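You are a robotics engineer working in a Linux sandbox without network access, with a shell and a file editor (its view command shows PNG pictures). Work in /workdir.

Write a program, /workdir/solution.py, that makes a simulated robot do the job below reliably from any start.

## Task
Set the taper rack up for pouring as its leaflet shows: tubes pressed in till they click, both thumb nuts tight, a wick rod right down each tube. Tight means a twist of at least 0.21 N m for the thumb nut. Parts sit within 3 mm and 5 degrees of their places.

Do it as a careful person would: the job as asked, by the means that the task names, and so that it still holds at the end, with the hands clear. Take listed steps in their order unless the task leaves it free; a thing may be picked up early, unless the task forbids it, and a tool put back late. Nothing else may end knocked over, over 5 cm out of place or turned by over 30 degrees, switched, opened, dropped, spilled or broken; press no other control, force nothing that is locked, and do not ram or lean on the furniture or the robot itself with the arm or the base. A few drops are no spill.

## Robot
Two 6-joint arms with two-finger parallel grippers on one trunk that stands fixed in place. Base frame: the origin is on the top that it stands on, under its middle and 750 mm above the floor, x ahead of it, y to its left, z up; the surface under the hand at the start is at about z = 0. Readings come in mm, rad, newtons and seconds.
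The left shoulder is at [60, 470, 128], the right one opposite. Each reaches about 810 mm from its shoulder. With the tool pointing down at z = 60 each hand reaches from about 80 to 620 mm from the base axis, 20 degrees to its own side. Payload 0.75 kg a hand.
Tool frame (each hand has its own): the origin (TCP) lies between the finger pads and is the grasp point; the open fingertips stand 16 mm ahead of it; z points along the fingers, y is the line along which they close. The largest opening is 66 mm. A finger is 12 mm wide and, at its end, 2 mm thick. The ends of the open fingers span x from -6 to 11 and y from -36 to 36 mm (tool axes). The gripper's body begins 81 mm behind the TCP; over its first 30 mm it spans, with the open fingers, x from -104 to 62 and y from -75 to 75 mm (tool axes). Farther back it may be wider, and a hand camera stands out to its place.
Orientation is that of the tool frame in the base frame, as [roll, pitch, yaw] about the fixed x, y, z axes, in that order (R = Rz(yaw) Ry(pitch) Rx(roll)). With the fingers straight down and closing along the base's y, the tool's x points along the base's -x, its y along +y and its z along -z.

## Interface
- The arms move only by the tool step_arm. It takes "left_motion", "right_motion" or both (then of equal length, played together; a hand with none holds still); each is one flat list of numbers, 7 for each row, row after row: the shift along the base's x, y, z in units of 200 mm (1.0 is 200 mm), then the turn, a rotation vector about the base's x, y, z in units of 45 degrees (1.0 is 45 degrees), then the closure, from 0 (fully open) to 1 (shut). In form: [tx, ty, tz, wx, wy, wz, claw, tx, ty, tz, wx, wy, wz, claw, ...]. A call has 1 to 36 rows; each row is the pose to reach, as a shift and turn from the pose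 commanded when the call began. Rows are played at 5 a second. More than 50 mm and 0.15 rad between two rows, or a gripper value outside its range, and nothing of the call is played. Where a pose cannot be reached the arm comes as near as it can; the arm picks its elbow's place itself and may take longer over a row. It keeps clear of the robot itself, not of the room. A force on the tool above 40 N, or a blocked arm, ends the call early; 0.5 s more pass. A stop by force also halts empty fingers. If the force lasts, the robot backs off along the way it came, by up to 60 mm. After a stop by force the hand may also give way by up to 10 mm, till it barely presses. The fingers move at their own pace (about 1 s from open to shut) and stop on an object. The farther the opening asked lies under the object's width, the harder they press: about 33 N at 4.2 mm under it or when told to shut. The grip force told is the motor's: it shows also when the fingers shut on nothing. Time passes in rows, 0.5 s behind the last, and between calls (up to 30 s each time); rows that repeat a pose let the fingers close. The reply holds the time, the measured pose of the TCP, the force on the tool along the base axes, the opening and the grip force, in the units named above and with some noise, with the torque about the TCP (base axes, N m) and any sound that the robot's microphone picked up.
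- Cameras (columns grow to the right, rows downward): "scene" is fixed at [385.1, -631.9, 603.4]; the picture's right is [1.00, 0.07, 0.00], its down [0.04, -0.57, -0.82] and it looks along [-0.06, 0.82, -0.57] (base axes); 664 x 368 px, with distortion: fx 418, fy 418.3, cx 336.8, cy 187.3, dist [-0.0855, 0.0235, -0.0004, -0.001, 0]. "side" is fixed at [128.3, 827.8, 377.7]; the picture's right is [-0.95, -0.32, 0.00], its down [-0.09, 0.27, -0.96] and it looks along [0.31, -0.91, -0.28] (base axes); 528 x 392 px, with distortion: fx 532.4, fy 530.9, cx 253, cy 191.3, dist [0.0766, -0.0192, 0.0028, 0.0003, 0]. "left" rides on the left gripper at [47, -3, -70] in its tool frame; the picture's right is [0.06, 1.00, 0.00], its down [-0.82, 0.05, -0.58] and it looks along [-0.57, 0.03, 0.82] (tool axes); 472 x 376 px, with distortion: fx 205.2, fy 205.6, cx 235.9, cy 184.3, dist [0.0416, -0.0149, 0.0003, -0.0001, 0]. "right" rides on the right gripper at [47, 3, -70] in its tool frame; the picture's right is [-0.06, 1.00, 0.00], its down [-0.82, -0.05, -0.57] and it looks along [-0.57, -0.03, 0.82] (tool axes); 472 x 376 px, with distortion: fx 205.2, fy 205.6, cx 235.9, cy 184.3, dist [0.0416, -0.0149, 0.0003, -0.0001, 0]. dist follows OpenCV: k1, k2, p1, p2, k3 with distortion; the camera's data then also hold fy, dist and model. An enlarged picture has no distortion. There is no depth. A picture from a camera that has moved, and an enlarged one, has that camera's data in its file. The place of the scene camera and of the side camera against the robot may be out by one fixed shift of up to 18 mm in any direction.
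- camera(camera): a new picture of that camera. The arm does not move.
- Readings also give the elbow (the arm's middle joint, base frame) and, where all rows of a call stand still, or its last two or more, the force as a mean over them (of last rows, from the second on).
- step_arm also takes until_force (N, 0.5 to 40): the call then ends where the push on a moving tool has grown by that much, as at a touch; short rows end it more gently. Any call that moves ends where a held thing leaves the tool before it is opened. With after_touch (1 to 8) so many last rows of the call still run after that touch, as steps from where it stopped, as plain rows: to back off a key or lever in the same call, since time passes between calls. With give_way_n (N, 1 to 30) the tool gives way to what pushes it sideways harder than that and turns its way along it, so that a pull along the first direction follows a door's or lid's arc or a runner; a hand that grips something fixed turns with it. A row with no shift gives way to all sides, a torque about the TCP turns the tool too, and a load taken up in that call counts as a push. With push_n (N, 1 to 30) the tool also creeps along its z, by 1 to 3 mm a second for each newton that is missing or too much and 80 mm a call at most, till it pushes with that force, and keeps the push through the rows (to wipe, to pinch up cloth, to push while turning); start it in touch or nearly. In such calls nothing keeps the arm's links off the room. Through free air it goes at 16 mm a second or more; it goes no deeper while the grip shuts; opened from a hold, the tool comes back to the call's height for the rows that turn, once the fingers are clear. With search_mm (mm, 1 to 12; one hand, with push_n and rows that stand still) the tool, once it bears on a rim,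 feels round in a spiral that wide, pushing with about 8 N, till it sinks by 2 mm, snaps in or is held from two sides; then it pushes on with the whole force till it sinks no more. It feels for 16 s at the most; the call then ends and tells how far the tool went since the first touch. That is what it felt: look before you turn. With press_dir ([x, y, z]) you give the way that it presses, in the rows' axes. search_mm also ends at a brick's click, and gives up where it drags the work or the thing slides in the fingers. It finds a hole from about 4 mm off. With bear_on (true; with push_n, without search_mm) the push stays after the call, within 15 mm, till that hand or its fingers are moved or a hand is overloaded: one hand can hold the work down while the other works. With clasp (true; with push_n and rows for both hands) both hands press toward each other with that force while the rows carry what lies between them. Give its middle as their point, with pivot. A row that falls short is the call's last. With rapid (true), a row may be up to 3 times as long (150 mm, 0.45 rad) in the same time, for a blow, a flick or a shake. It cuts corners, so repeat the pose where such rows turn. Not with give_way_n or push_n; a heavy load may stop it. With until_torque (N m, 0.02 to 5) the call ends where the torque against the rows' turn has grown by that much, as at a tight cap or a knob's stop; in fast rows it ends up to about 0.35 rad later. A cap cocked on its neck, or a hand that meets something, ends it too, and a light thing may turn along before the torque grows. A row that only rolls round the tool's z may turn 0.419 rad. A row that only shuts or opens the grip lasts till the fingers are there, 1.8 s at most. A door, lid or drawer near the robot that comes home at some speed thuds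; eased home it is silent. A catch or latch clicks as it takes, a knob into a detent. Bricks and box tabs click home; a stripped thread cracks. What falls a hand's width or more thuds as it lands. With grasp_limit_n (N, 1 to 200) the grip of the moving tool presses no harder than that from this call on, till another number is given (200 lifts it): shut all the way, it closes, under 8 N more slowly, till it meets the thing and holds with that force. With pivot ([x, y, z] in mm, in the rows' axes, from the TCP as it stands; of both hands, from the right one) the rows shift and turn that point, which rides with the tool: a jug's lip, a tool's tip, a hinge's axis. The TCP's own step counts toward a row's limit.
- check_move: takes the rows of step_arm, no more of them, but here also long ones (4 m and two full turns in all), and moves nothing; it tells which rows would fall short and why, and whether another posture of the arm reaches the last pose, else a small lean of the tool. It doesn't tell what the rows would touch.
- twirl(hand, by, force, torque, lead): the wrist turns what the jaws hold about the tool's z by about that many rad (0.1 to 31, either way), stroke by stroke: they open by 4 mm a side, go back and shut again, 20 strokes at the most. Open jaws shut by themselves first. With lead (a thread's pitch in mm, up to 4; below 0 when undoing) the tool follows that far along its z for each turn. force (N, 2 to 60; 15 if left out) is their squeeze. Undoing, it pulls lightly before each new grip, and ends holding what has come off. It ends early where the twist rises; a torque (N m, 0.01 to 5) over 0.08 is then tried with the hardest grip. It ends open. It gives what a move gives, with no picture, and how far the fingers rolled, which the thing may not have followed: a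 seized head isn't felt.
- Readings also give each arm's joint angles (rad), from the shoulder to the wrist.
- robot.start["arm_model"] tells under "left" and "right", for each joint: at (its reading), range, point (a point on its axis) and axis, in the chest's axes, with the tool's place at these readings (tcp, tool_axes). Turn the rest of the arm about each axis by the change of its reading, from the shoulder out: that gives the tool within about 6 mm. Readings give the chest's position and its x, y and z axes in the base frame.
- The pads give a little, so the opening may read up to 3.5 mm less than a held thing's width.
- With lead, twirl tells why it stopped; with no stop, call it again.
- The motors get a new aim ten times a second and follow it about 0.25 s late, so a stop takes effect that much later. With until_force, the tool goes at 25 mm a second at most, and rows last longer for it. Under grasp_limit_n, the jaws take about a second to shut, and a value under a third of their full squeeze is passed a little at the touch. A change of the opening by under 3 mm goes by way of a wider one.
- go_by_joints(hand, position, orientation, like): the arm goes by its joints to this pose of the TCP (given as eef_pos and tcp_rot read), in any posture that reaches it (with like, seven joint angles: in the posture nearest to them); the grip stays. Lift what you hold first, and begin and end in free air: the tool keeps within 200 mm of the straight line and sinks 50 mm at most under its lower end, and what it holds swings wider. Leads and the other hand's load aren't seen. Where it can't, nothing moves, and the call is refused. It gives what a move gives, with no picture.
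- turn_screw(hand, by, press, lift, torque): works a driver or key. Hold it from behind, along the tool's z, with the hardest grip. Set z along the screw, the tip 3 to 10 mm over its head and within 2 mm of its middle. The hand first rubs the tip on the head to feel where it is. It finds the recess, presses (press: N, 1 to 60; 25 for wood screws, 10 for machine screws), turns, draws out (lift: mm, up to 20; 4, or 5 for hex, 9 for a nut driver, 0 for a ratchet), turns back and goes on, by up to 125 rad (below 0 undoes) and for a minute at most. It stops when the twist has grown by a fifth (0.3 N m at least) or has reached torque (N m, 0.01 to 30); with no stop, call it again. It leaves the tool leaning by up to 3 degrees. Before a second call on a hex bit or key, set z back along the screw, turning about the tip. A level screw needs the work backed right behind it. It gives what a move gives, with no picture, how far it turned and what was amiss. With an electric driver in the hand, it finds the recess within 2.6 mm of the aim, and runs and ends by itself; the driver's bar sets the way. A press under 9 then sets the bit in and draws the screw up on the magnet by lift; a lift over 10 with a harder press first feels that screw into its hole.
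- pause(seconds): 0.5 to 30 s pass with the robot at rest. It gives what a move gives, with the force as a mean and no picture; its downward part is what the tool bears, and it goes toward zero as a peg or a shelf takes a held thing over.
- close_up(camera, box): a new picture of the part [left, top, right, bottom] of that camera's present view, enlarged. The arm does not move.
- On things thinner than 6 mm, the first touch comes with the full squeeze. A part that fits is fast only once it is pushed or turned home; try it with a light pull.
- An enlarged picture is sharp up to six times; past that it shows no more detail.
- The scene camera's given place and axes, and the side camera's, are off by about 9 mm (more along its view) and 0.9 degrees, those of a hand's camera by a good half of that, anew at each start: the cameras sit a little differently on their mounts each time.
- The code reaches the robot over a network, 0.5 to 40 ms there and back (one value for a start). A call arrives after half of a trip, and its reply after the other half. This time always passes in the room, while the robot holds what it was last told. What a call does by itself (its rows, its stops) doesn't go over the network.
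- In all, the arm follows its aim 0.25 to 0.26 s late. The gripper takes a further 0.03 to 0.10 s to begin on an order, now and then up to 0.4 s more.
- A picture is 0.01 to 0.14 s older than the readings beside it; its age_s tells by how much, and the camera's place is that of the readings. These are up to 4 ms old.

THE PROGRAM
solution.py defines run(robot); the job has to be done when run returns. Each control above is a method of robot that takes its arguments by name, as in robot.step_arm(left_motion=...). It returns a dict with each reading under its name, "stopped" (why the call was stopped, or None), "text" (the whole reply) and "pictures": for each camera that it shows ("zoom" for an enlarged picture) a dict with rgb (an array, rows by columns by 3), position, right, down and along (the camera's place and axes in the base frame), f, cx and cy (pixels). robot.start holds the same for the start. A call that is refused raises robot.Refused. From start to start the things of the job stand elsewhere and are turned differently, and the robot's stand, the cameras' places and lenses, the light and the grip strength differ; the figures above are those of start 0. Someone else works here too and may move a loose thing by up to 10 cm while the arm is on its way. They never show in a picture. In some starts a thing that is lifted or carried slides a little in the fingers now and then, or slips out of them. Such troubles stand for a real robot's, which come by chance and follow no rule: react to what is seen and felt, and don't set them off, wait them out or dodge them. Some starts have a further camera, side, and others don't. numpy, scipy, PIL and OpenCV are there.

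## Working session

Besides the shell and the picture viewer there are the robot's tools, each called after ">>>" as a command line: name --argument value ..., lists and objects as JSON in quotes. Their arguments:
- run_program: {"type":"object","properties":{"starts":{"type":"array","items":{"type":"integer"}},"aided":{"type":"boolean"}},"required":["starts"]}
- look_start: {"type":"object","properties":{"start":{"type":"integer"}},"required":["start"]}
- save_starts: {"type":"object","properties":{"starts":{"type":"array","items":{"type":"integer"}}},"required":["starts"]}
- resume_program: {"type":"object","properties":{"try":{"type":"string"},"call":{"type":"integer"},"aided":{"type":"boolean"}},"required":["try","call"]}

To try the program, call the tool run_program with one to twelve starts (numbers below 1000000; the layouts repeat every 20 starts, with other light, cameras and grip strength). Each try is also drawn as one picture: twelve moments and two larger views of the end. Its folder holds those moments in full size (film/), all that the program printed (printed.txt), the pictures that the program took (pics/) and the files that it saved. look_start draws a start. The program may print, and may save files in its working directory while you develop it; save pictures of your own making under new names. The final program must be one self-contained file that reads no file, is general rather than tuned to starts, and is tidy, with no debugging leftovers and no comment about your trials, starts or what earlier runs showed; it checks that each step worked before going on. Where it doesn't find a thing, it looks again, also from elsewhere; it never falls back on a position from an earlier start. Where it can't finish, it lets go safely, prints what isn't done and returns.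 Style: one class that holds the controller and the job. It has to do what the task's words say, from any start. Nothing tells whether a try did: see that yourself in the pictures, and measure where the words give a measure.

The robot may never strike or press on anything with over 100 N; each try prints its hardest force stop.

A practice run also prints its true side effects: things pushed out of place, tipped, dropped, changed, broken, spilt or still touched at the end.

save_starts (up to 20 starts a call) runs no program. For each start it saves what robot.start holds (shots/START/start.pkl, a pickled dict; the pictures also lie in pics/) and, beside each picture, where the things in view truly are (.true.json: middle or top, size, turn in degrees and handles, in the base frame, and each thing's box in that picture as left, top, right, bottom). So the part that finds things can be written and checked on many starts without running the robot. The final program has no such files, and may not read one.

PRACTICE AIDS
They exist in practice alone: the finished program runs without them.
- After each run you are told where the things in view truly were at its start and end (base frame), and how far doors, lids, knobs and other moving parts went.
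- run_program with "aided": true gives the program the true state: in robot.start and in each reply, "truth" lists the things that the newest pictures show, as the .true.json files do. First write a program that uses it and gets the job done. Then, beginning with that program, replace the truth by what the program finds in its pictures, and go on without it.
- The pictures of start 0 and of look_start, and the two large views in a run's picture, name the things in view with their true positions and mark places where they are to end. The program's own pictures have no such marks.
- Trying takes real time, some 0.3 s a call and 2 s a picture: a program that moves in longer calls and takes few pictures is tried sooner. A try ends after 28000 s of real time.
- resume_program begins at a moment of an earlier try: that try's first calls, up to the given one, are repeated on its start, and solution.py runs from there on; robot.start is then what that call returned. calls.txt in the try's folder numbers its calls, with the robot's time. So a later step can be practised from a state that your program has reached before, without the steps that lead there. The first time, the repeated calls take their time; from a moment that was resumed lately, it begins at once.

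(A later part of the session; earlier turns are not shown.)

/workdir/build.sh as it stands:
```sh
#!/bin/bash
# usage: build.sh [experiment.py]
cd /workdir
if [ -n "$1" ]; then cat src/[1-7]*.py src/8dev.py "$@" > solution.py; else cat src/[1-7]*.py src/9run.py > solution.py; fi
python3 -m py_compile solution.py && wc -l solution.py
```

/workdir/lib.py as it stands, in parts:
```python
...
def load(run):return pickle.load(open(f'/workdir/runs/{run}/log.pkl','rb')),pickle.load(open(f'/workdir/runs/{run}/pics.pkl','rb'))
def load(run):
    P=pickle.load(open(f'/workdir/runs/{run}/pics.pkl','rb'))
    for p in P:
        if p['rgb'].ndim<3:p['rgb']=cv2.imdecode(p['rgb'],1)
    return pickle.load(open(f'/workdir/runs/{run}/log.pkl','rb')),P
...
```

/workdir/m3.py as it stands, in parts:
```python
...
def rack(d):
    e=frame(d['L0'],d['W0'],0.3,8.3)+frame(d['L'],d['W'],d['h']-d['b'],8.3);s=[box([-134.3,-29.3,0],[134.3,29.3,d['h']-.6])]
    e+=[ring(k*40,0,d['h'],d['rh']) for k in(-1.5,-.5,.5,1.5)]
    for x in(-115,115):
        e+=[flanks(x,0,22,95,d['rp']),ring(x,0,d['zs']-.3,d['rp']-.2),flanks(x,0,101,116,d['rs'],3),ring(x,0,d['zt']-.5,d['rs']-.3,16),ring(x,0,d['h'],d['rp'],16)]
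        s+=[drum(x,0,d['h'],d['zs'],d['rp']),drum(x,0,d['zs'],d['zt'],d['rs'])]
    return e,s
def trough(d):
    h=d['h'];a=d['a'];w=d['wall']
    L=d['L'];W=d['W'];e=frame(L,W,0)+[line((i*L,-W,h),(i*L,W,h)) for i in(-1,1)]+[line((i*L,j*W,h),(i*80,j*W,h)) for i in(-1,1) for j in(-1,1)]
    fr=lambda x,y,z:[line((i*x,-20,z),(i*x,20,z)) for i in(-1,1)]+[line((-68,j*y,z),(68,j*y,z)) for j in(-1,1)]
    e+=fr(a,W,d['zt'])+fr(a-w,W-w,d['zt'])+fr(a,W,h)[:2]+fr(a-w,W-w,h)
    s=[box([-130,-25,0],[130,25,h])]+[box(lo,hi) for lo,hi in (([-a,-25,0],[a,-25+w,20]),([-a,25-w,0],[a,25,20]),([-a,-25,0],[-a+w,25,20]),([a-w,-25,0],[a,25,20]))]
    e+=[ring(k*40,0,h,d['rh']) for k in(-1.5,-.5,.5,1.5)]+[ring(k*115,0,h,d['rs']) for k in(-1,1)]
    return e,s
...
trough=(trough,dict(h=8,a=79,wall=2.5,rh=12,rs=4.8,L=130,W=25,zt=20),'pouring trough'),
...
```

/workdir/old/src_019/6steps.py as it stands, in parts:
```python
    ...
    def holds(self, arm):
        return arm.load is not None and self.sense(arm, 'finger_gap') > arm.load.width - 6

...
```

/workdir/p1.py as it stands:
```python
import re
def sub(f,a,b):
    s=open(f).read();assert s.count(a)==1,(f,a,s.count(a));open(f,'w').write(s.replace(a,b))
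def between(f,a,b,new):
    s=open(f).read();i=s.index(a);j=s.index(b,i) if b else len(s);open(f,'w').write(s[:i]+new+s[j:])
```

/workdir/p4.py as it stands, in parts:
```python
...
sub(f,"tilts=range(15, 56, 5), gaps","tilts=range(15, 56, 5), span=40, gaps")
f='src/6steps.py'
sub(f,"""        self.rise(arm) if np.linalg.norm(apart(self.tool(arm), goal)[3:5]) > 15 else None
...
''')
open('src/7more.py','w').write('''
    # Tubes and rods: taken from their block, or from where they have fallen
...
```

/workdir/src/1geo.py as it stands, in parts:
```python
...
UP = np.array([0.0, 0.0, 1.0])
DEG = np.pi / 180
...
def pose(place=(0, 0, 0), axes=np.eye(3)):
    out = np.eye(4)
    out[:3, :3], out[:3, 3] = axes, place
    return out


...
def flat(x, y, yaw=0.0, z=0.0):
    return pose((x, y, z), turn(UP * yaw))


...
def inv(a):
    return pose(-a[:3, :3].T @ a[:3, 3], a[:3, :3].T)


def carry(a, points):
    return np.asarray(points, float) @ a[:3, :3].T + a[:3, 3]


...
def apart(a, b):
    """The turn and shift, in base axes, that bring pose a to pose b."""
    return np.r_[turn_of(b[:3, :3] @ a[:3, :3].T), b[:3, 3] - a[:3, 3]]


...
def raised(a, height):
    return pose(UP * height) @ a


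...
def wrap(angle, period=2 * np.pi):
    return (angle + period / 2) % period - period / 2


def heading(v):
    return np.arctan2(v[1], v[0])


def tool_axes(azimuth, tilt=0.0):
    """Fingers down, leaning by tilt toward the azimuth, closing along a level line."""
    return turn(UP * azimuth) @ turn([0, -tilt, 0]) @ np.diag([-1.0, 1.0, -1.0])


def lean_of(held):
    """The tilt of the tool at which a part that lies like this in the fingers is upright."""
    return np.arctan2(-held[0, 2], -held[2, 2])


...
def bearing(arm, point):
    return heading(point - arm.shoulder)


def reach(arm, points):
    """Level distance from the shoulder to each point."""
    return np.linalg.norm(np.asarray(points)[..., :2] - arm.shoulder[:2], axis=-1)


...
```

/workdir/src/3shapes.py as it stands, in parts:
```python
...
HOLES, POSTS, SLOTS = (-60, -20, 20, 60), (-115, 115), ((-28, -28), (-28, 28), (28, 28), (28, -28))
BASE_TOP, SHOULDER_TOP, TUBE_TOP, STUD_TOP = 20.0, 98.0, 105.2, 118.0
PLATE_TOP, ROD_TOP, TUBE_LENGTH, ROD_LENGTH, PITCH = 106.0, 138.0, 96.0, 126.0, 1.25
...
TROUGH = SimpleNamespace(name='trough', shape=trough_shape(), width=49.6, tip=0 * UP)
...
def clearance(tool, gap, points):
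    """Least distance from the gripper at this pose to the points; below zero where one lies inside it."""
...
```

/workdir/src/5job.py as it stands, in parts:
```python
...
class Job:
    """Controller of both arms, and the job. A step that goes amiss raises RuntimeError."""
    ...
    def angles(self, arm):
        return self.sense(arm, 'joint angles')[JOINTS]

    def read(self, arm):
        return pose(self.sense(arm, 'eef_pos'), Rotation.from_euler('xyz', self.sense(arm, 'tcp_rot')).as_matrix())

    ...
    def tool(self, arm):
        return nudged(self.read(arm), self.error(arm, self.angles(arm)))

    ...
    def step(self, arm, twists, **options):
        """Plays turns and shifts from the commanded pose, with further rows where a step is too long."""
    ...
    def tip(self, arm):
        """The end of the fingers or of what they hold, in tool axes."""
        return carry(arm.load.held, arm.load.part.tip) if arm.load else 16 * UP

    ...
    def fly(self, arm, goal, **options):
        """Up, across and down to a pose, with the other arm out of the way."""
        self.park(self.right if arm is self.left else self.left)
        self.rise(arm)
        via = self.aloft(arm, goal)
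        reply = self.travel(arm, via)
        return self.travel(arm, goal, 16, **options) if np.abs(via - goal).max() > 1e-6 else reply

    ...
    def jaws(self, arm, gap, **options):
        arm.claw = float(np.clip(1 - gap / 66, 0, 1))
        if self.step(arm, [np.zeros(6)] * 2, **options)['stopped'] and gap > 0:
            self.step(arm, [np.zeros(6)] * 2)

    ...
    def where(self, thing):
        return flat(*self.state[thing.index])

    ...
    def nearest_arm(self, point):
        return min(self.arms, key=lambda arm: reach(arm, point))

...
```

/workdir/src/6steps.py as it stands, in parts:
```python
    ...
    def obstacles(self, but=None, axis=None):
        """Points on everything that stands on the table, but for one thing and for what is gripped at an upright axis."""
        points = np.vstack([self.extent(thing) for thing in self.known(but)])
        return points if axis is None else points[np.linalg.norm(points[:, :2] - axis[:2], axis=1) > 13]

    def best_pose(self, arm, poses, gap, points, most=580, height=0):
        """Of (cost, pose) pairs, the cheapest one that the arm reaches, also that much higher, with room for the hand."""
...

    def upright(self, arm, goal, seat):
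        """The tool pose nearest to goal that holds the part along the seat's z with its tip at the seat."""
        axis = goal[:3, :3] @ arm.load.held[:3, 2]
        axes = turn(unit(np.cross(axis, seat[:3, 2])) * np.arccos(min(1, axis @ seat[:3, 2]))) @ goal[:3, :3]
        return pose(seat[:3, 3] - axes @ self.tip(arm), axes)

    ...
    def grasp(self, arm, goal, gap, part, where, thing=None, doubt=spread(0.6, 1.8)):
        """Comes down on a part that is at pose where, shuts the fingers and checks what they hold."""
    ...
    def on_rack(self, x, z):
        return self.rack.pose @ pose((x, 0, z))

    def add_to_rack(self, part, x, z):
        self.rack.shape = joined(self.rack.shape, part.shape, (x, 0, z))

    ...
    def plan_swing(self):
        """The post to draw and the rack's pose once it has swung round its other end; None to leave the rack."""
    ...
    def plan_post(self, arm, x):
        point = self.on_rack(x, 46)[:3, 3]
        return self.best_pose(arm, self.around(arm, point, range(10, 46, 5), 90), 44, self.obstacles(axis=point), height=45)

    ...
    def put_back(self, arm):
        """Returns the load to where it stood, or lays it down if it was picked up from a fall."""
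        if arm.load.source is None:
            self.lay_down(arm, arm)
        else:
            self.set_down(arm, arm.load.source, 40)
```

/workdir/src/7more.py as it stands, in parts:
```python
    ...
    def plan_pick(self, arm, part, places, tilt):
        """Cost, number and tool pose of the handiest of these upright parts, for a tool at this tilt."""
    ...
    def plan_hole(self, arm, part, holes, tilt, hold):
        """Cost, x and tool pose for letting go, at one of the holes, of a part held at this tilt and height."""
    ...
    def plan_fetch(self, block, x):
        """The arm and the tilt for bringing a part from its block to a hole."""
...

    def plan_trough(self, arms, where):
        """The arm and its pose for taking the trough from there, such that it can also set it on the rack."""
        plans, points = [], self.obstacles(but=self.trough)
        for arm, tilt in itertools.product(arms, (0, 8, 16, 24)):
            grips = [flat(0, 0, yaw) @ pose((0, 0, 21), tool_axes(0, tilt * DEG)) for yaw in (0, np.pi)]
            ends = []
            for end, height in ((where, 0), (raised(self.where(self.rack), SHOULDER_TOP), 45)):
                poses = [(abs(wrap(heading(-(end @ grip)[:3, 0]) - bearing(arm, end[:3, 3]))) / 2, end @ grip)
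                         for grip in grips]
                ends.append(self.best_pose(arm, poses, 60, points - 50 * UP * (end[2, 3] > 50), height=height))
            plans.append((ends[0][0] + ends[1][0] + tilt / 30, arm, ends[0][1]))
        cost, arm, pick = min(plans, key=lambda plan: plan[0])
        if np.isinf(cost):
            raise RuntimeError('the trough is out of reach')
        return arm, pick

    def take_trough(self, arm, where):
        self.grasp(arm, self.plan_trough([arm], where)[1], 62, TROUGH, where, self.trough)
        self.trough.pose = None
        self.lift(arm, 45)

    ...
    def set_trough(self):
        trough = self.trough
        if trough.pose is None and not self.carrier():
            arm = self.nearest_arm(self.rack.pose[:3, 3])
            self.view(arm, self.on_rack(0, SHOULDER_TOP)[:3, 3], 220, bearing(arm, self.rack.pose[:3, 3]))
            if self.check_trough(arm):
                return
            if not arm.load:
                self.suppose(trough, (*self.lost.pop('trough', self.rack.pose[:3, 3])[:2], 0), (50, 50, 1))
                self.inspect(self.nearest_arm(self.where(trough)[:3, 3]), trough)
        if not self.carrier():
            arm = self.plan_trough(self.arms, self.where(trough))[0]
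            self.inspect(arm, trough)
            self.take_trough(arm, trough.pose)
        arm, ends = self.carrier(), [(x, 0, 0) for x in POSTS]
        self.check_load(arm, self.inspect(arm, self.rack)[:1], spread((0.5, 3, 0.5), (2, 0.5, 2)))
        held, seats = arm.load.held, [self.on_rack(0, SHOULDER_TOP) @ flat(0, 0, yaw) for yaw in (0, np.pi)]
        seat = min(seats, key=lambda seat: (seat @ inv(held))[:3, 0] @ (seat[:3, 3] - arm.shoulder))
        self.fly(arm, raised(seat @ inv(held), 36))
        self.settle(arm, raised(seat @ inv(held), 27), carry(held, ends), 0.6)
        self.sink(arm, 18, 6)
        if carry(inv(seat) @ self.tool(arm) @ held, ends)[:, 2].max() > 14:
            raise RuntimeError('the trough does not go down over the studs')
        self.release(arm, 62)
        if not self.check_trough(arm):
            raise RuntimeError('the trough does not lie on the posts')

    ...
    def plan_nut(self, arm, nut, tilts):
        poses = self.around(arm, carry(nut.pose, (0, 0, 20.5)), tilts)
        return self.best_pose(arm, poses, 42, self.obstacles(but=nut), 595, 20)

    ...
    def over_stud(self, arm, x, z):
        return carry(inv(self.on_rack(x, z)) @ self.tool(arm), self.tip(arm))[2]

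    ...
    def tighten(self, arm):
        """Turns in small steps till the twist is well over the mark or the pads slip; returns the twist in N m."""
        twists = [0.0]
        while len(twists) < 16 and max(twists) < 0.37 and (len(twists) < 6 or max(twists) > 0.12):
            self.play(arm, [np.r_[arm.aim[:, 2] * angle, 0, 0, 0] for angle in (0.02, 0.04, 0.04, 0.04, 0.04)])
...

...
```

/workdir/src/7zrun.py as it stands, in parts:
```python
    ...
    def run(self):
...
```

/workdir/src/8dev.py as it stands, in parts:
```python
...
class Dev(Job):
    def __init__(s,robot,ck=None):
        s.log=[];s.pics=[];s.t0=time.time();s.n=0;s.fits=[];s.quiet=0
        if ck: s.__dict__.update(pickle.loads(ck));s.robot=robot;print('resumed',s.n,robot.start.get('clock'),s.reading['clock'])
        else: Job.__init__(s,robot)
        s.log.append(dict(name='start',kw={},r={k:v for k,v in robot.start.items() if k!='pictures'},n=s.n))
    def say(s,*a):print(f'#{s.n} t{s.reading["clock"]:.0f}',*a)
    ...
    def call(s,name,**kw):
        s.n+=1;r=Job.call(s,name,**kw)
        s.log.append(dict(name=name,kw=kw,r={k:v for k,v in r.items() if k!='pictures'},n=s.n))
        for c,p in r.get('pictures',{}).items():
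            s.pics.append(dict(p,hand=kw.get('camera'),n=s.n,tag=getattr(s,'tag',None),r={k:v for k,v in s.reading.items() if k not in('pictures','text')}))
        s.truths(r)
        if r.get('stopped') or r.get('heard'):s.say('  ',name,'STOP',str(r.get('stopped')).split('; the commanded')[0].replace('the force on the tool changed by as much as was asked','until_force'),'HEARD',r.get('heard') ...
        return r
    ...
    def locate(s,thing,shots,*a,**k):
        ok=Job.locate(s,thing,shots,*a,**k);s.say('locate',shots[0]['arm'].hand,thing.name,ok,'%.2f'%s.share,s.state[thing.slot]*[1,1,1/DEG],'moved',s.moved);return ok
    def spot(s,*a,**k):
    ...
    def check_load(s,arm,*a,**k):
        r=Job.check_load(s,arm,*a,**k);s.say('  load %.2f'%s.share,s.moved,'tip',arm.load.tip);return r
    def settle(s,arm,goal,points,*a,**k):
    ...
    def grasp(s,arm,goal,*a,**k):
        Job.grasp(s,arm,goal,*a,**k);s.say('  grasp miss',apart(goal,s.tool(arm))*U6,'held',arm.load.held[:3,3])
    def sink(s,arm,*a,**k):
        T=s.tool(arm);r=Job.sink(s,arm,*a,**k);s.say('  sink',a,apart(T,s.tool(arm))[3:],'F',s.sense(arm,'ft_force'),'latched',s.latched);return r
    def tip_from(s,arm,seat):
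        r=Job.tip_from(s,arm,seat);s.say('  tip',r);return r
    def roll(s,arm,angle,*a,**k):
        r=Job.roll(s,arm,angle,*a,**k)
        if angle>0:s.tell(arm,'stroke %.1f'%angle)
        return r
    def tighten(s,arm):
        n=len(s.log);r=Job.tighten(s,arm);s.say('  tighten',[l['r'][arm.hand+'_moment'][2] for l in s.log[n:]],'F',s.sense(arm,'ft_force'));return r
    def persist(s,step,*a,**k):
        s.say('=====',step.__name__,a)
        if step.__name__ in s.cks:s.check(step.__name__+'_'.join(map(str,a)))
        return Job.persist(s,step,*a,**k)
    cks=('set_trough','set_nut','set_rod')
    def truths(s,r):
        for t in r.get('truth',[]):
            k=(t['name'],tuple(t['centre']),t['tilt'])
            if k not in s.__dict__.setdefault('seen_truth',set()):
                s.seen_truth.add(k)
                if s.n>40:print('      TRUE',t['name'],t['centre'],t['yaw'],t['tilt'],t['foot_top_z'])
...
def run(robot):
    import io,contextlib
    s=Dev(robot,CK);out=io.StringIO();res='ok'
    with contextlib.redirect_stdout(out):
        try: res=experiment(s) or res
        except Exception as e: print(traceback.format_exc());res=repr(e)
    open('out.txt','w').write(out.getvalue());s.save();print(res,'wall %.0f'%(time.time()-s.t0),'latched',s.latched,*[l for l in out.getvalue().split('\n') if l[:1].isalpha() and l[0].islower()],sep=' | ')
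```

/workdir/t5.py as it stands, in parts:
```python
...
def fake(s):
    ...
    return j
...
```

```bash
cd /workdir && cat > p5.py <<'EOF'
from p1 import *
f='src/6steps.py'
sub(f,'''    def upright(self''','''    def facing(self, arm, poses):
        """(cost, pose) pairs that favour the camera's side of the hand turned toward the shoulder."""
        return [(abs(wrap(heading(-goal[:3, 0]) - bearing(arm, goal[:3, 3]))) / 2, goal) for goal in poses]

    def upright(self''')
f='src/7more.py'
between(f,"    def plan_trough","    def take_trough",'''    def plan_ends(self, arm, where, held):
        """Cost and tool pose for a trough that lies like this in the fingers to be there, either way round."""
        poses = self.facing(arm, [where @ flat(0, 0, yaw) @ inv(held) for yaw in (0, np.pi)])
        high = where[2, 3] > 50
        return self.best_pose(arm, poses, 60, self.obstacles(but=self.trough) - 50 * UP * high, 580, 45 * high)

    def plan_trough(self, arms, where):
        """The arm and its pose for taking the trough from there, such that it can also set it on the rack."""
        plans = []
        for arm, tilt in itertools.product(arms, (0, 8, 16, 24)):
            held = inv(pose((0, 0, 21), tool_axes(0, tilt * DEG)))
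            cost, pick = self.plan_ends(arm, where, held)
            plans.append((cost + self.plan_ends(arm, raised(self.where(self.rack), SHOULDER_TOP), held)[0] + tilt / 30, arm, pick))
        cost, arm, pick = min(plans, key=lambda plan: plan[0])
        if np.isinf(cost):
            raise RuntimeError('the trough is out of reach')
        return arm, pick

''')
between(f,"        held, seats = arm.load.held","            raise RuntimeError('the trough does not go down",'''        held, seat = arm.load.held, self.on_rack(0, SHOULDER_TOP)
        goals = self.facing(arm, [seat @ flat(0, 0, yaw) @ inv(held) for yaw in (0, np.pi)])
        goal = self.best_pose(arm, goals, 60, self.obstacles() - 50 * UP, 605, 30)[1]
        if goal is None:
            self.put_back(arm)
            raise RuntimeError('the rack is out of reach with the trough held like this')
        self.fly(arm, raised(goal, 36))
        self.settle(arm, raised(goal, 27), carry(held, ends), 0.6)
        self.sink(arm, 18, 6)
        if carry(inv(seat) @ self.tool(arm) @ held, ends)[:, 2].max() > 14:
''')
f='src/8dev.py'
s=open(f).read()
s=s.replace("thing.slot","thing.index").replace("arm.load.tip","s.tip(arm),'lean %.1f'%(lean_of(arm.load.held)/DEG)")
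i=s.index("    def tip_from");j=s.index("    def roll")
s=s[:i]+'''    def over_stud(s,arm,x,z):
        r=Job.over_stud(s,arm,x,z);s.say('  over stud',z,'%.1f'%r);return r
    def check_seat(s,arm,part,x,z,cov):
        r=Job.check_seat(s,arm,part,x,z,cov);print('seat',part.name,x,None if r is None else carry(inv(s.on_rack(x,z)),r[:3,3]).round(1));return r
    def scan(s,part,point,*a):
        t=time.time();r=Job.scan(s,part,point,*a);s.say('  scan',part.name,point,a,'%.1fs'%(time.time()-t),*['%.2f %s %s;'%(c,carry(w,part.middle).round(),w[:3,2]) for c,w in r[0][:4]]);return r
    def confirm(s,part,point):
        r=Job.confirm(s,part,point);s.say('  confirm',None if r is None else (carry(r,part.middle),r[:3,2]));return r
    def plan_grip(s,arm,part,where,ch):
        t=time.time();r=Job.plan_grip(s,arm,part,where,ch);s.say('  plan_grip',arm.hand,len(ch),'%.1f'%r[0],None if r[1] is None else ('lean %.0f tilt %.0f'%(lean_of(inv(r[1])@where)/DEG,np.arccos(min(1,-r[1][2,2]))/DEG),(inv(where)@r[1])[:3,3]),'%.1fs'%(time.time()-t));return r
    def set_down(s,arm,goal,*a):
        s.say('  set_down',arm.hand,goal[:3,3],goal[:3,2]);r=Job.set_down(s,arm,goal,*a);s.say('  down at',r[:3,3],r[:3,2]);return r
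    drops={};pending=None
    def glide(s,arm,end,pace,**k):
        if arm.load and s.pending:
            s.pending[0]-=1
            if s.pending[0]<0:
                f=s.pending[1];s.pending=None;a=s.angles(arm);Job.glide(s,arm,a+f*(end-a),pace,**k)
                print('forced drop',arm.load.part.name,s.tool(arm)[:3,3].round());s.jaws(arm,arm.load.part.width+20);s.call('pause',seconds=.5);s.jaws(arm,0)
        return Job.glide(s,arm,end,pace,**k)
'''+s[j:]
s=s.replace("Job.grasp(s,arm,goal,*a,**k);","Job.grasp(s,arm,goal,*a,**k);nm=arm.load.part.name;s.cnt[nm]=s.cnt.get(nm,0)+1;s.pending=list(s.drops.get((nm,s.cnt[nm]),()));")
s=s.replace("s.quiet=0","s.quiet=0;s.cnt={}")
i=s.index("    def persist");j=s.index("    def truths")
s=s[:i]+'''    def persist(s,step,*a,**k):
        def wrapped():
            if step.__name__!='press_tubes' or s.latched<len(s.tubes_in):s.say('=====',step.__name__)
            return step()
        return Job.persist(s,wrapped,*a,**k)
'''+s[j:]
s=s.replace("r=Job.tighten(s,arm);","r=Job.tighten(s,arm);print('twist %.3f'%r);")
s=s.replace("s.n+=1;r=Job.call(s,name,**kw)","s.n+=1;r=Job.call(s,name,**kw)")
s=s.replace("if l[:1].isalpha() and l[0].islower()]","if l[:1].isalpha() and not l.startswith('seat')]").replace("'wall %.0f'%(time.time()-s.t0)","'wall %.0f clock %.0f'%(time.time()-s.t0,s.reading['clock'])")
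open(f,'w').write(s)
for f in('t5.py','t6.py'):
    s=open(f).read().replace('.slot]','.index]');open(f,'w').write(s)
EOF
python3 p5.py && cat > t6.py <<'EOF'
from t5 import *
for s in map(int,sys.argv[1:]):
    j=fake(s);j.rack.home=j.where(j.rack);t0=time.time();o=''
    j.area=np.percentile(j.obstacles()[:,:2],(0,100),0)
    for _ in range(3):
        p=j.plan_swing()
        if p is None:break
        x,p=p;a=min(j.arms,key=lambda a:j.plan_post(a,x)[0]);c,g=j.plan_post(a,x)
        d=apart(j.where(j.rack),p)[[3,4,2]];j.state[j.rack.index]+=d;j.rack.pose=p;o+='%s %s t%.0f c%.1f '%((d*(1,1,1/DEG)).round(),a.hand[0],np.arccos(-g[2,2])/DEG,c)
    def parts(block,z):
        R=[];t0=time.time();part=block.part;a0=j.nearest_arm(j.where(block)[:3,3]);done=[]
        holes=sorted(HOLES,key=lambda x:-reach(a0,carry(j.where(j.rack),(x,0,0))))
        while holes:
            a,t=j.plan_fetch(block,holes[0]);c,x,g=j.plan_hole(a,part,holes,t,part.holds[0])
            alt=[j.plan_hole(b,part,holes,55,part.holds[:2][-1])[0] for b in j.arms]
            c2,k,pk=j.plan_pick(a,part,[j.where(block)@pose(sl) for sl in block.filled],t);block.filled.pop(k);j.add_to_rack(part,x,z);holes.remove(x)
            R+=['%s%.0f/%.1f+%.1f[%.0f,%.0f]'%(a.hand[0],t,c,c2,*alt)]
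        return ' '.join(R)+' %.1fs'%(time.time()-t0)
    T=parts(j.tube_block,TUBE_TOP)
    a,pk=j.plan_trough(j.arms,j.where(j.trough));P=j.obstacles(but=j.trough);tr='%s t%.0f room %.0f'%(a.hand[0],np.arccos(-pk[2,2])/DEG,clearance(pk,60,P));j.trough.pose=None;j.add_to_rack(TROUGH,0,SHOULDER_TOP)
    N=[]
    for x in POSTS:
        a=j.nearest_arm(carry(j.where(j.rack),(x,0,0)));N+=[a.hand[0]+'%.0f'%reach(a,carry(j.where(j.rack),(x,0,0)))+str([round(float(j.plan_nut(a,n,[0])[0]),1) for n in j.nuts if n.pose is not None])]
    for n in j.nuts:n.pose=None
    print(s,o,'trough',tr,'nuts',*N,'\n   tubes',T,'\n   rods',parts(j.rod_block,ROD_TOP))
EOF
export OMP_NUM_THREADS=1 OPENBLAS_NUM_THREADS=1; (python3 t6.py 0 1 2 3 4 5 6 7 8 9 > /tmp/a.txt 2>&1 & python3 t6.py 10 11 12 13 14 15 16 17 18 19 > /tmp/b.txt 2>&1; wait); cat /tmp/a.txt /tmp/b.txt
```

```text
0 [-34.   8. -16.] r t10 c0.3  trough l t8 room 99 nuts l473[0.0, 17.9] r526[inf, 18.4] 
   tubes l5/0.4+2.0[2,2] l0/0.4+2.0[2,6] l0/0.3+2.2[3,19] l0/0.3+2.3[4,20] 13.8s 
   rods r50/2.1+3.5[2,2] r50/1.2+3.5[2,2] r35/1.1+3.2[2,2] r30/0.8+3.1[2,2] 7.5s
1 [-36. -15. -18.] r t15 c0.5  trough l t16 room 78 nuts l444[inf] r519[0.0] 
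   tubes l25/0.6+1.9[2,2] l15/0.4+1.7[2,3] l5/0.1+1.9[2,4] l0/0.0+1.6[4,5] 14.2s 
   rods r40/1.1+3.0[2,2] r35/0.9+2.8[2,2] r25/0.8+2.8[2,2] r20/0.6+2.7[2,2] 8.0s
2  trough l t8 room 54 nuts l411[15.9, 0.0] r524[inf, 0.2] 
   tubes l15/0.4+2.2[2,2] l5/0.1+2.1[2,3] l0/0.0+2.2[2,4] l0/0.0+2.2[4,16] 8.5s 
   rods r45/1.2+3.5[2,2] r35/1.1+3.2[2,2] r30/0.8+3.2[2,2] r20/0.7+3.1[2,2] 5.3s
3  trough l t8 room 81 nuts r534[inf, 0.0] l440[0.0, 0.3] 
   tubes l15/0.4+2.3[2,2] l5/0.3+2.2[2,5] l0/0.1+2.3[2,5] l0/0.2+2.3[3,18] 9.5s 
   rods r50/1.6+3.5[2,1] r45/1.1+3.5[2,2] r35/0.9+3.3[2,2] r25/0.8+3.1[2,2] 4.6s
4  trough l t8 room 57 nuts l450[0.0, inf] r537[inf, 0.2] 
   tubes l10/0.3+2.0[2,2] l0/0.4+1.9[3,5] l0/0.2+2.0[3,19] l0/0.2+2.1[3,19] 6.5s 
   rods r50/2.0+3.6[2,2] r50/1.2+3.8[2,2] r40/1.0+3.5[2,2] r30/0.8+3.3[2,2] 4.6s
5  trough l t0 room 15 nuts l360[0.0, inf] r528[inf, 15.0] 
   tubes l0/0.0+1.6[2,2] l0/0.1+1.4[2,5] l0/0.2+1.9[2,19] l0/0.2+1.7[4,19] 6.7s 
   rods l25/0.6+3.6[2,2] r45/1.3+3.3[2,2] r35/1.1+3.0[2,2] r25/0.9+3.0[2,2] 6.1s
6 [-42.  -2. -19.] r t15 c0.4  trough l t16 room 8 nuts l430[0.0, inf] r528[inf, 14.4] 
   tubes l5/0.3+2.4[2,2] l0/0.2+1.9[2,5] l0/0.2+2.5[3,5] l0/0.2+2.2[3,19] 7.0s 
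   rods r50/1.8+3.7[2,2] r45/1.2+3.7[2,2] r35/1.0+3.4[2,2] r25/0.8+3.3[2,2] 4.4s
7  trough l t24 room 53 nuts l496[0.0, 15.6] r531[inf, 14.9] 
   tubes l15/0.4+2.0[2,2] l10/0.4+2.1[2,5] l5/0.4+2.2[3,19] l0/0.3+2.0[4,20] 7.3s 
   rods r50/2.1+3.7[2,2] r50/1.2+3.9[2,2] r40/1.0+3.5[2,2] r30/0.8+3.4[2,2] 4.5s
8  trough l t0 room 52 nuts l429[0.0, inf] r540[inf, 0.2] 
   tubes l10/0.2+2.3[2,2] l0/0.2+1.8[2,5] l0/0.2+2.3[3,7] l0/0.2+2.0[4,19] 8.4s 
   rods r50/1.9+3.6[2,2] r50/1.2+3.7[2,1] r35/1.2+3.3[2,2] r30/0.8+3.3[2,2] 7.5s
9  trough l t0 room 67 nuts l492[0.0, 14.5] l524[0.0, 14.5] 
   tubes l0/0.0+1.5[2,4] l0/0.5+1.7[2,5] l0/0.5+1.7[2,4] l0/0.5+1.9[4,14] 14.2s 
   rods r35/1.2+3.0[2,2] r30/0.8+3.0[2,2] r25/0.6+3.1[2,2] r15/0.4+2.9[2,2] 8.7s
10 [-31. -10. -15.] r t15 c0.4  trough l t0 room 1 nuts r525[inf, 0.0] l417[0.0, 0.0] 
   tubes l15/0.4+2.0[2,2] l5/0.1+1.5[2,3] l0/0.0+1.9[2,5] l0/0.1+1.6[4,16] 13.4s 
   rods r45/1.3+3.1[2,2] r35/1.2+2.8[2,2] r30/0.8+2.8[2,2] r25/0.6+2.8[2,2] 8.4s
11 [-22.   4. -10.] l t15 c0.4  trough l t0 room 49 nuts l414[0.0, inf] l527[0.0, inf] 
   tubes l0/0.0+2.1[2,4] l0/0.2+1.9[2,19] l0/0.3+2.4[2,20] l0/0.3+2.1[4,inf] 12.9s 
   rods l35/0.9+4.0[2,4] l40/1.0+4.9[2,2] r50/1.3+3.8[2,1] r40/1.0+3.6[2,2] 6.1s
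12 [-39. -16. -19.] l t30 c0.8  trough l t0 room 4 nuts r553[inf, 0.0] l412[0.0, inf] 
   tubes l10/0.5+2.0[2,2] l0/0.2+1.7[2,4] l0/0.0+2.1[2,5] l0/0.0+1.9[4,17] 7.6s 
   rods r50/1.5+3.8[2,1] r40/1.4+3.5[2,2] r35/1.1+3.5[2,2] r30/0.8+3.5[2,2] 6.2s
13 [-2. 20.  9.] l t10 c0.2  trough l t0 room 18 nuts l417[0.0, 17.9] l526[0.0, 17.9] 
   tubes l0/0.0+2.0[2,2] l0/0.2+1.8[4,2] l0/0.3+2.3[2,3] l0/0.3+2.1[4,4] 7.6s 
   rods l30/0.8+4.0[2,1] r45/1.3+3.1[2,2] r40/1.1+3.0[2,2] r35/0.9+3.0[2,2] 5.8s
14  trough l t8 room 75 nuts l426[16.0, inf] r541[inf, 0.1] 
   tubes l10/0.5+1.9[2,2] l5/0.1+1.9[2,5] l0/0.1+2.0[2,5] l0/0.1+2.0[4,18] 7.6s 
   rods r55/1.4+3.5[2,1] r45/1.1+3.4[2,2] r35/1.0+3.0[2,2] r30/0.8+3.1[2,2] 5.2s
15 [-24.  -4. -11.] l t10 c0.3  trough l t0 room 99 nuts l527[0.0, 0.0] l361[0.0, 0.0] 
   tubes l0/0.0+2.1[2,3] l0/0.2+1.9[2,19] l0/0.2+2.4[2,20] l0/0.2+2.1[4,inf] 5.5s 
   rods l25/0.6+3.6[2,4] l25/0.6+3.9[2,3] l35/0.9+4.3[2,2] r50/1.3+4.1[2,1] 4.7s
16  trough l t0 room 98 nuts l329[0.0, 1.2] l532[0.0, 1.2] 
   tubes l0/0.0+1.6[2,2] l0/0.0+1.5[2,5] l0/0.0+1.9[2,19] l0/0.1+1.7[3,inf] 6.3s 
   rods l35/0.9+4.1[2,4] l40/1.0+4.9[2,2] r55/1.4+4.4[2,1] r45/1.2+4.2[2,2] 4.2s
17  trough l t8 room 18 nuts l473[0.0, 0.0] r520[inf, 0.0] 
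   tubes l10/0.2+1.8[2,2] l5/0.4+1.4[2,5] l0/0.3+1.8[3,19] l0/0.3+1.6[4,19] 7.4s 
   rods r50/1.9+3.4[2,2] r45/1.3+3.5[2,2] r35/1.0+3.2[2,2] r25/0.7+3.0[2,2] 5.1s
18 [-29.  -1. -13.] l t15 c0.4  trough l t0 room 47 nuts l359[0.2, 18.4] r526[inf, 18.4] 
   tubes l0/0.0+1.8[2,2] l0/0.1+1.6[2,5] l0/0.2+2.1[2,19] l0/0.2+1.8[4,19] 7.1s 
   rods l35/0.9+4.0[2,2] r45/1.3+3.6[2,2] r35/1.0+3.4[2,2] r25/0.8+3.4[2,2] 5.1s
19  trough l t16 room 53 nuts l466[0.0, 0.0] r536[inf, 0.0] 
   tubes l20/0.5+2.2[2,2] l10/0.4+2.0[2,5] l5/0.2+2.2[2,5] l0/0.2+2.0[4,19] 13.2s 
   rods r50/1.7+3.1[2,2] r45/1.2+3.2[2,2] r35/1.0+2.8[2,2] r30/0.8+2.9[2,2] 8.5s
```

```bash
cd /workdir && cat > x_drop.py <<'EOF'
def experiment(s):
    rng=np.random.default_rng(int(abs(s.reading['left_eef_pos'][0]*10+s.reading['right_eef_pos'][1]*100)))
    d=lambda:(int(rng.choice([0,1,2,2])),round(rng.uniform(.3,1),2))
    s.drops={('tube',int(rng.integers(1,5))):d(),('nut',int(rng.integers(1,3))):d(),('rod',int(rng.integers(1,5))):d()}
    print('drops',s.drops);s.run()
EOF
./build.sh x_drop.py
```

```text
1926 solution.py
```

>>> run_program --starts '[1,5,8]' --aided true

```text
start 1: the program ran to its end; ended at 1156 s after 611 calls; force stops 0; side effects: none; picture: runs/020_start1/film.png
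truly, at the start (base frame, mm): rack base middle [418.0, 41.0, 59.0], turned -58.0 degrees; wick rod middle [405.0, -206.0, 71.0], turned 128.0 degrees; wick rod middle [371.0, -162.0, 71.0], turned 128.0 degrees; wick rod middle [326.0, -194.0, 71.0], turned 128.0 degrees; wick rod middle [360.0, -240.0, 71.0], turned 128.0 degrees; pouring trough middle [169.0, 44.0, 10.0], turned -119.0 degrees; mould tube middle [314.0, 288.0, 59.0], turned 71.0 degrees; mould tube middle [333.0, 341.0, 59.0], turned 71.0 degrees; mould tube middle [280.0, 359.0, 59.0], turned 71.0 degrees; mould tube middle [262.0, 306.0, 59.0], turned 71.0 degrees; thumb nut middle [204.0, -134.0, 8.0], turned -142.0 degrees; tube block middle [297.0, 323.0, 11.0], turned -109.0 degrees; rod block middle [366.0, -200.0, 20.0], turned -52.0 degrees; taper rack leaflet middle [640.0, 67.0, 133.0], turned -91.0 degrees; lantern post middle [410.0, -380.0, 69.0], turned -90.0 degrees
truly, at the end (base frame, mm): rack base middle [386.0, 23.0, 59.0], turned -76.0 degrees; wick rod middle [391.0, 4.0, 75.0], turned 123.0 degrees; wick rod middle [401.0, -35.0, 75.0], turned 103.0 degrees; wick rod middle [381.0, 43.0, 75.0], turned 116.0 degrees; wick rod middle [371.0, 81.0, 75.0], turned 68.0 degrees; pouring trough middle [386.0, 24.0, 108.0], turned -75.0 degrees; mould tube middle [371.0, 81.0, 57.0], turned -56.0 degrees; mould tube middle [381.0, 43.0, 57.0], turned 73.0 degrees; mould tube middle [401.0, -35.0, 57.0], turned 52.0 degrees; mould tube middle [391.0, 4.0, 57.0], turned 54.0 degrees; thumb nut middle [357.0, 135.0, 114.0], turned -130.0 degrees; thumb nut middle [415.0, -88.0, 114.0], turned 129.0 degrees; lantern post middle [410.0, -380.0, 69.0], turned -90.0 degrees;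 lantern post middle [410.0, -440.0, 69.0], turned -90.0 degrees; lantern roof middle [295.0, -420.0, 32.0], turned -85.0 degrees; lantern post middle [470.0, -380.0, 69.0], turned -90.0 degrees
ok | wall 2065 clock 1156 | latched | 4 | drops {('tube', 4): (1, 0.62), ('nut', 1): (2, 0.62), ('rod', 1): (2, 0.79)} | forced drop tube [317. 282. 199.] | Trying again: the tube has left the fingers. | forced drop nut [295. 150. 200.] | Trying again: the nut has left the fingers. | twist 0.340 | twist 0.305 | forced drop rod [340. -65. 270.] | Trying again: the rod has left the fingers. | The rack is set up.

start 5: the program ran to its end; ended at 611 s after 315 calls; force stops 0; side effects: none; picture: runs/020_start5/film.png
truly, at the start (base frame, mm): rack base middle [316.0, 111.0, 59.0], turned -94.0 degrees; wick rod middle [332.0, -141.0, 71.0], turned 89.0 degrees; wick rod middle [334.0, -86.0, 71.0], turned 89.0 degrees; wick rod middle [279.0, -83.0, 71.0], turned 89.0 degrees; wick rod middle [276.0, -139.0, 71.0], turned 89.0 degrees; pouring trough middle [207.0, 136.0, 10.0], turned -99.0 degrees; mould tube middle [356.0, 323.0, 59.0], turned 64.0 degrees; mould tube middle [381.0, 373.0, 59.0], turned 64.0 degrees; mould tube middle [330.0, 398.0, 59.0], turned 64.0 degrees; mould tube middle [306.0, 347.0, 59.0], turned 64.0 degrees; thumb nut middle [111.0, 297.0, 8.0], turned -121.0 degrees; thumb nut middle [206.0, -141.0, 8.0], turned 165.0 degrees; lantern post middle [420.0, -390.0, 69.0], turned -90.0 degrees; lantern post middle [360.0, -390.0, 69.0], turned -90.0 degrees; lantern post middle [420.0, -330.0, 69.0], turned -90.0 degrees; lantern post middle [360.0, -330.0, 69.0], turned -90.0 degrees
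truly, at the end (base frame, mm): rack base middle [316.0, 111.0, 59.0], turned -94.0 degrees; wick rod middle [332.0, -141.0, 71.0], turned 89.0 degrees; wick rod middle [334.0, -86.0, 71.0], turned 89.0 degrees; wick rod middle [279.0, -83.0, 71.0], turned 89.0 degrees; wick rod middle [276.0, -139.0, 71.0], turned 89.0 degrees; pouring trough middle [207.0, 136.0, 10.0], turned -99.0 degrees; mould tube middle [356.0, 323.0, 59.0], turned 64.0 degrees; mould tube middle [381.0, 373.0, 59.0], turned 64.0 degrees; mould tube middle [141.0, -56.0, 10.0], turned -90.0 degrees; mould tube middle [306.0, 347.0, 59.0], turned 64.0 degrees; thumb nut middle [111.0, 297.0, 8.0], turned -121.0 degrees; thumb nut middle [206.0, -141.0, 8.0], turned 165.0 degrees; lantern post middle [360.0, -390.0, 69.0], turned -90.0 degrees; lantern post middle [360.0, -330.0, 69.0], turned -90.0 degrees; lantern post middle [420.0, -390.0, 69.0], turned -90.0 degrees; lantern post middle [420.0, -330.0, 69.0], turned -90.0 degrees
ok | wall 881 clock 611 | latched | 0 | drops {('tube', 1): (1, 0.73), ('nut', 1): (1, 0.93), ('rod', 4): (0, 0.47)} | forced drop tube [334. 395. 213.] | Trying again: the tube has left the fingers. | Trying again: the hand does not come to rest where it should. | Trying again: the hand does not come to rest where it should. | Trying again: the hand does not come to rest where it should. | Trying again: the hand does not come to rest where it should. | Trying again: the hand does not come to rest where it should. | Trying again: the hand does not come to rest where it should. | Giving up: the hand does not come to rest where it should. | Not done: 4 tubes to click in, 1 trough to put on, 2 nuts to tighten, 4 rods to put in.

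start 8: the program ran to its end; ended at 1111 s after 615 calls; force stops 0; side effects: none; picture: runs/020_start8/film.png
truly, at the start (base frame, mm): rack base middle [384.0, 81.0, 59.0], turned -93.0 degrees; wick rod middle [463.0, -213.0, 71.0], turned 99.0 degrees; wick rod middle [455.0, -158.0, 71.0], turned 99.0 degrees; wick rod middle [401.0, -164.0, 71.0], turned 99.0 degrees; wick rod middle [407.0, -220.0, 71.0], turned 99.0 degrees; pouring trough middle [224.0, 75.0, 10.0], turned -130.0 degrees; mould tube middle [430.0, 294.0, 59.0], turned 73.0 degrees; mould tube middle [447.0, 347.0, 59.0], turned 73.0 degrees; mould tube middle [394.0, 364.0, 59.0], turned 73.0 degrees; mould tube middle [377.0, 311.0, 59.0], turned 73.0 degrees; thumb nut middle [214.0, 266.0, 8.0], turned 80.0 degrees; thumb nut middle [301.0, -182.0, 8.0], turned 162.0 degrees; tube block middle [412.0, 329.0, 11.0], turned -107.0 degrees; rod block middle [432.0, -189.0, 20.0], turned -81.0 degrees; taper rack leaflet middle [642.0, 25.0, 133.0], turned -91.0 degrees; lantern post middle [410.0, -380.0, 69.0], turned -90.0 degrees
truly, at the end (base frame, mm): rack base middle [384.0, 81.0, 59.0], turned -93.0 degrees; wick rod middle [383.0, 60.0, 75.0], turned 146.0 degrees; wick rod middle [132.0, -174.0, 6.0], turned -11.0 degrees; wick rod middle [385.0, 100.0, 75.0], turned 161.0 degrees; wick rod middle [388.0, 141.0, 75.0], turned 64.0 degrees; pouring trough middle [383.0, 81.0, 108.0], turned -93.0 degrees; mould tube middle [385.0, 101.0, 57.0], turned 58.0 degrees; mould tube middle [387.0, 140.0, 57.0], turned 15.0 degrees; mould tube middle [380.0, 21.0, 57.0], turned 62.0 degrees; mould tube middle [383.0, 61.0, 57.0], turned 28.0 degrees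; thumb nut middle [391.0, 195.0, 114.0], turned 94.0 degrees; thumb nut middle [377.0, -34.0, 114.0], turned -53.0 degrees; lantern post middle [410.0, -380.0, 69.0], turned -90.0 degrees; lantern post middle [410.0, -440.0, 69.0], turned -90.0 degrees; lantern roof middle [295.0, -420.0, 32.0], turned -85.0 degrees; lantern post middle [470.0, -380.0, 69.0], turned -90.0 degrees
ok | wall 2088 clock 1111 | latched | 4 | drops {('tube', 3): (0, 0.56), ('nut', 2): (1, 0.78), ('rod', 4): (0, 0.77)} | forced drop tube [437. 291. 116.] | twist 0.320 | Trying again: the nut has left the fingers. | twist 0.300 | Trying again: the rod met something on the way down. | Trying again: the rod met something on the way down. | Trying again: the rod met something on the way down. | Trying again: the rod met something on the way down. | Trying again: the rod met something on the way down. | forced drop rod [ 460. -162.  162.] | Trying again: the rod has left the fingers. | Trying again: the rod met something on the way down. | Trying again: the rod met something on the way down. | Trying again: the rod met something on the way down. | Trying again: the rod met something on the way down. | Trying again: the rod met something on the way down. | Trying again: the rod met something on the way down. | Giving up: the rod met something on the way down. | Not done: 1 rods to put in.
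```

```bash
cd /workdir; grep -v TRUE runs/020_start5/out.txt | sed -n '/forced drop/,$p' | cut -c1-230 | head -70
```

```text
forced drop tube [334. 395. 213.]
#48 t84    step_arm STOP None HEARD thud
Trying again: the tube has left the fingers.
#51 t88 ===== set_tube
#54 t92 locate left tube block True 0.82 [342.57 360.1   62.57] moved [ 0.23  0.01  0.03 -0.28  0.37 -0.01]
#54 t92   spot 0.77 [ 0.07 -0.33 -0.   -0.69 -0.   -0.16]
#54 t92   spot 0.77 [-0.29 -0.3   0.   -0.49  0.46 -0.03]
#54 t92   spot 0.11 [ 0.1  -0.2  -0.   -0.37 -0.18 -0.01]
#54 t92   spot 0.82 [ 0.17 -0.04  0.   -0.17 -0.11  0.07]
#58 t101   scan tube [335.5 393.4   0. ] (350, 150) 14.7s 0.34 [276. 391.  19.] [-0.87  0.39 -0.29]; 0.30 [277. 391.  17.] [ 0.89 -0.31  0.34]; 0.25 [276. 398.  31.] [-0.93  0.36 -0.12]; 0.23 [254. 400.  12.] [-0.92  0.39 -0.04];
#62 t112   scan tube [275.89 391.18  19.33] (230, 25) 17.5s 0.33 [278. 391.  23.] [-0.88  0.36 -0.29]; 0.31 [270. 394.  18.] [ 0.87 -0.35  0.35]; 0.19 [276. 394.  31.] [-0.9   0.43 -0.03]; 0.19 [266. 398.  28.] [ 0.8  -0.27  0.54]
#62 t112   spot 0.87 [-0.67  1.85 -0.   -3.53 -0.51  1.11]
#62 t112   spot 0.84 [-1.22  0.31 -0.   -3.83  2.7   0.95]
#62 t112   spot 0.73 [-0.71 -0.79  0.   -6.67  1.85 -1.61]
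#62 t112   spot 0.63 [ 0.04 -0.98 -0.    2.06  0.46  0.27]
#62 t112   spot 0.73 [-1.32  5.62  0.    4.57  1.01  0.41]
#62 t112   spot 0.76 [-6.02  6.9   0.    6.56  9.32 -0.35]
#62 t112   spot 0.72 [-0.18  3.04  0.    5.18 -0.91 -0.65]
#62 t112   spot 0.70 [ 4.48  3.17  0.    5.21 -8.4  -0.95]
#62 t112   confirm (array([275.8 , 391.48,  27.02]), array([-0.89,  0.35, -0.31]))
#62 t112   plan_grip left 12 inf None 0.0s
#62 t112   plan_grip right 12 inf None 0.0s
#62 t112   plan_grip left 100 4.7 ('lean -100 tilt 14', array([-10.53,   2.3 , -43.9 ])) 0.3s
#62 t112   plan_grip right 100 inf None 0.3s
#66 t123   spot 0.78 [-0.01  0.05 -0.    0.04  1.12  0.52]
#67 t126   settle 1 [ 0.67  0.41 -0.23] stretch 241 tilt 14
#69 t130   grasp miss [ 0.45  0.03 -0.1  -1.5  -0.77 -0.48] held [40.64 -0.21 18.17]
#70 t132   lift 45 [-0.15  0.06 -0.05 -0.53 -0.08 45.54] gap 20.1 grip 32.4 F [ 0.3  0.2 -2.8]
#70 t132   set_down left [135.22 -56.16  21.7 ] [-0.18  0.   -0.98]
#73 t142    step_arm STOP stopped in row 3 (left hand): until_force HEARD None
#75 t147   settle 2 [-0.67  0.17 -0.64] stretch 549 tilt 10
#76 t150    step_arm STOP stopped in row 14 (left hand): until_force HEARD None
#76 t150   sink (28, 5) [ -0.93   0.94 -14.29] F [-0.9  2.9  0.1] latched 0
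#78 t154   lift 45 [-0.4  -0.3  -0.02  0.52 -3.53 53.98] gap 36.1 grip 0.2 F [ 0.4 -1.4 -2.8]
#78 t154   down at [ 90.39 -53.73  11.52] [-1.    0.03  0.01]
#84 t167   scan tube [140.   -56.25   0.  ] (350, 150) 20.2s 0.37 [141. -57.   8.] [-1.    0.06 -0.  ]; 0.32 [130. -57.   9.] [ 1.   -0.06  0.  ]; 0.26 [141. -64.  23.] [-0.96  0.2  -0.21]; 0.25 [140. -63.  19.] [-0.95 -0.08  0.31
#88 t178   scan tube [140.52 -57.12   8.37] (230, 25) 15.6s 0.25 [139. -55.   9.] [-1.    0.02 -0.  ]; 0.21 [139. -55.   8.] [ 1.   -0.05  0.  ];
#88 t178   spot 0.83 [ 1.71  1.75 -0.   -1.54 -3.22  0.04]
#88 t178   spot 0.84 [ 0.33 -1.67  0.   -2.33 -0.45 -0.39]
#88 t178   spot 0.72 [-1.99  3.07 -0.    1.52  4.35  0.05]
#88 t178   spot 0.71 [-1.19  0.39 -0.   -1.01  1.29 -0.24]
#88 t178   confirm (array([138.97, -54.5 ,  11.2 ]), array([-1.  ,  0.04, -0.  ]))
#88 t178   plan_grip left 12 2.3 ('lean 50 tilt 40', array([ -3.66,  -0.  , -22.93])) 0.0s
#88 t178   plan_grip right 12 2.6 ('lean 50 tilt 40', array([ -3.66,  -0.  , -22.93])) 0.0s
#93 t196   spot 0.79 [-0.3  -0.61 -0.    0.53  1.64  1.32]
Trying again: the hand does not come to rest where it should.
#107 t208 ===== set_tube
#110 t210 locate left tube block False 0.00 [342.57 360.1   62.57] moved [0. 0. 0. 0. 0. 0.]
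#117 t223 locate left tube block True 0.90 [342.88 359.79  62.55] moved [ 0.12 -0.01 -3.5  17.4   0.44  0.07]
#118 t223   spot 0.79 [ 0.14 -0.25  0.   -0.34 -0.16 -0.09]
#118 t223   spot 0.72 [-0.25 -0.38  0.   -0.28  0.28 -0.02]
#118 t223   spot 0.06 [ 0.01 -0.54 -0.   -1.07 -0.03 -0.04]
#118 t223   spot 0.84 [ 0.24  0.11  0.    0.09 -0.3   0.01]
#121 t226 locate left tube block True 0.94 [342.78 360.21  62.57] moved [ 0.13 -0.01  0.01  0.41  0.72 -0.05]
#121 t226   spot 0.78 [ 0.01 -0.27 -0.   -0.58  0.15 -0.13]
#121 t226   spot 0.76 [-0.29 -0.26 -0.   -0.42  0.61 -0.04]
#121 t226   spot 0.11 [-0.12 -0.19  0.   -0.36  0.24  0.01]
#121 t226   spot 0.82 [ 0.1  -0.02  0.   -0.12  0.05  0.04]
#126 t239   scan tube [138.97 -54.5    0.  ] (350, 150) 18.2s 0.36 [141. -59.  10.] [-1.    0.06  0.02]; 0.32 [130. -58.  10.] [ 1.   -0.06 -0.01]; 0.27 [141. -63.  20.] [-0.96  0.17 -0.2 ]; 0.27 [143. -44.   8.] [-1.    0.02  0.0
#130 t252   scan tube [141.29 -58.96   9.96] (230, 25) 17.0s 0.26 [139. -56.  10.] [-1.    0.02 -0.01]; 0.21 [128. -60.  12.] [ 1.   -0.02 -0.03];
#130 t252   spot 0.80 [ 1.15  0.38 -0.   -1.3  -3.35 -0.3 ]
#130 t252   spot 0.86 [ 0.14 -2.15  0.   -1.66 -0.76 -0.02]
#130 t252   spot 0.72 [ 1.27 -2.09  0.   -3.56  4.6  -0.39]
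#130 t252   spot 0.81 [ 0.09  0.86 -0.    3.28  4.74 -0.03]
#130 t252   confirm (array([139.29, -54.91,  11.04]), array([-1.  ,  0.03,  0.  ]))
#130 t252   plan_grip left 12 2.3 ('lean 50 tilt 40', array([ -3.7 ,  -0.  , -22.89])) 0.0s
#130 t252   plan_grip right 12 2.6 ('lean 50 tilt 40', array([ -3.7 ,  -0.  , -22.89])) 0.0s
#135 t269   spot 0.77 [-0.13 -0.21 -0.    0.59  1.15  1.99]
Trying again: the hand does not come to rest where it should.
#149 t281 ===== set_tube
```

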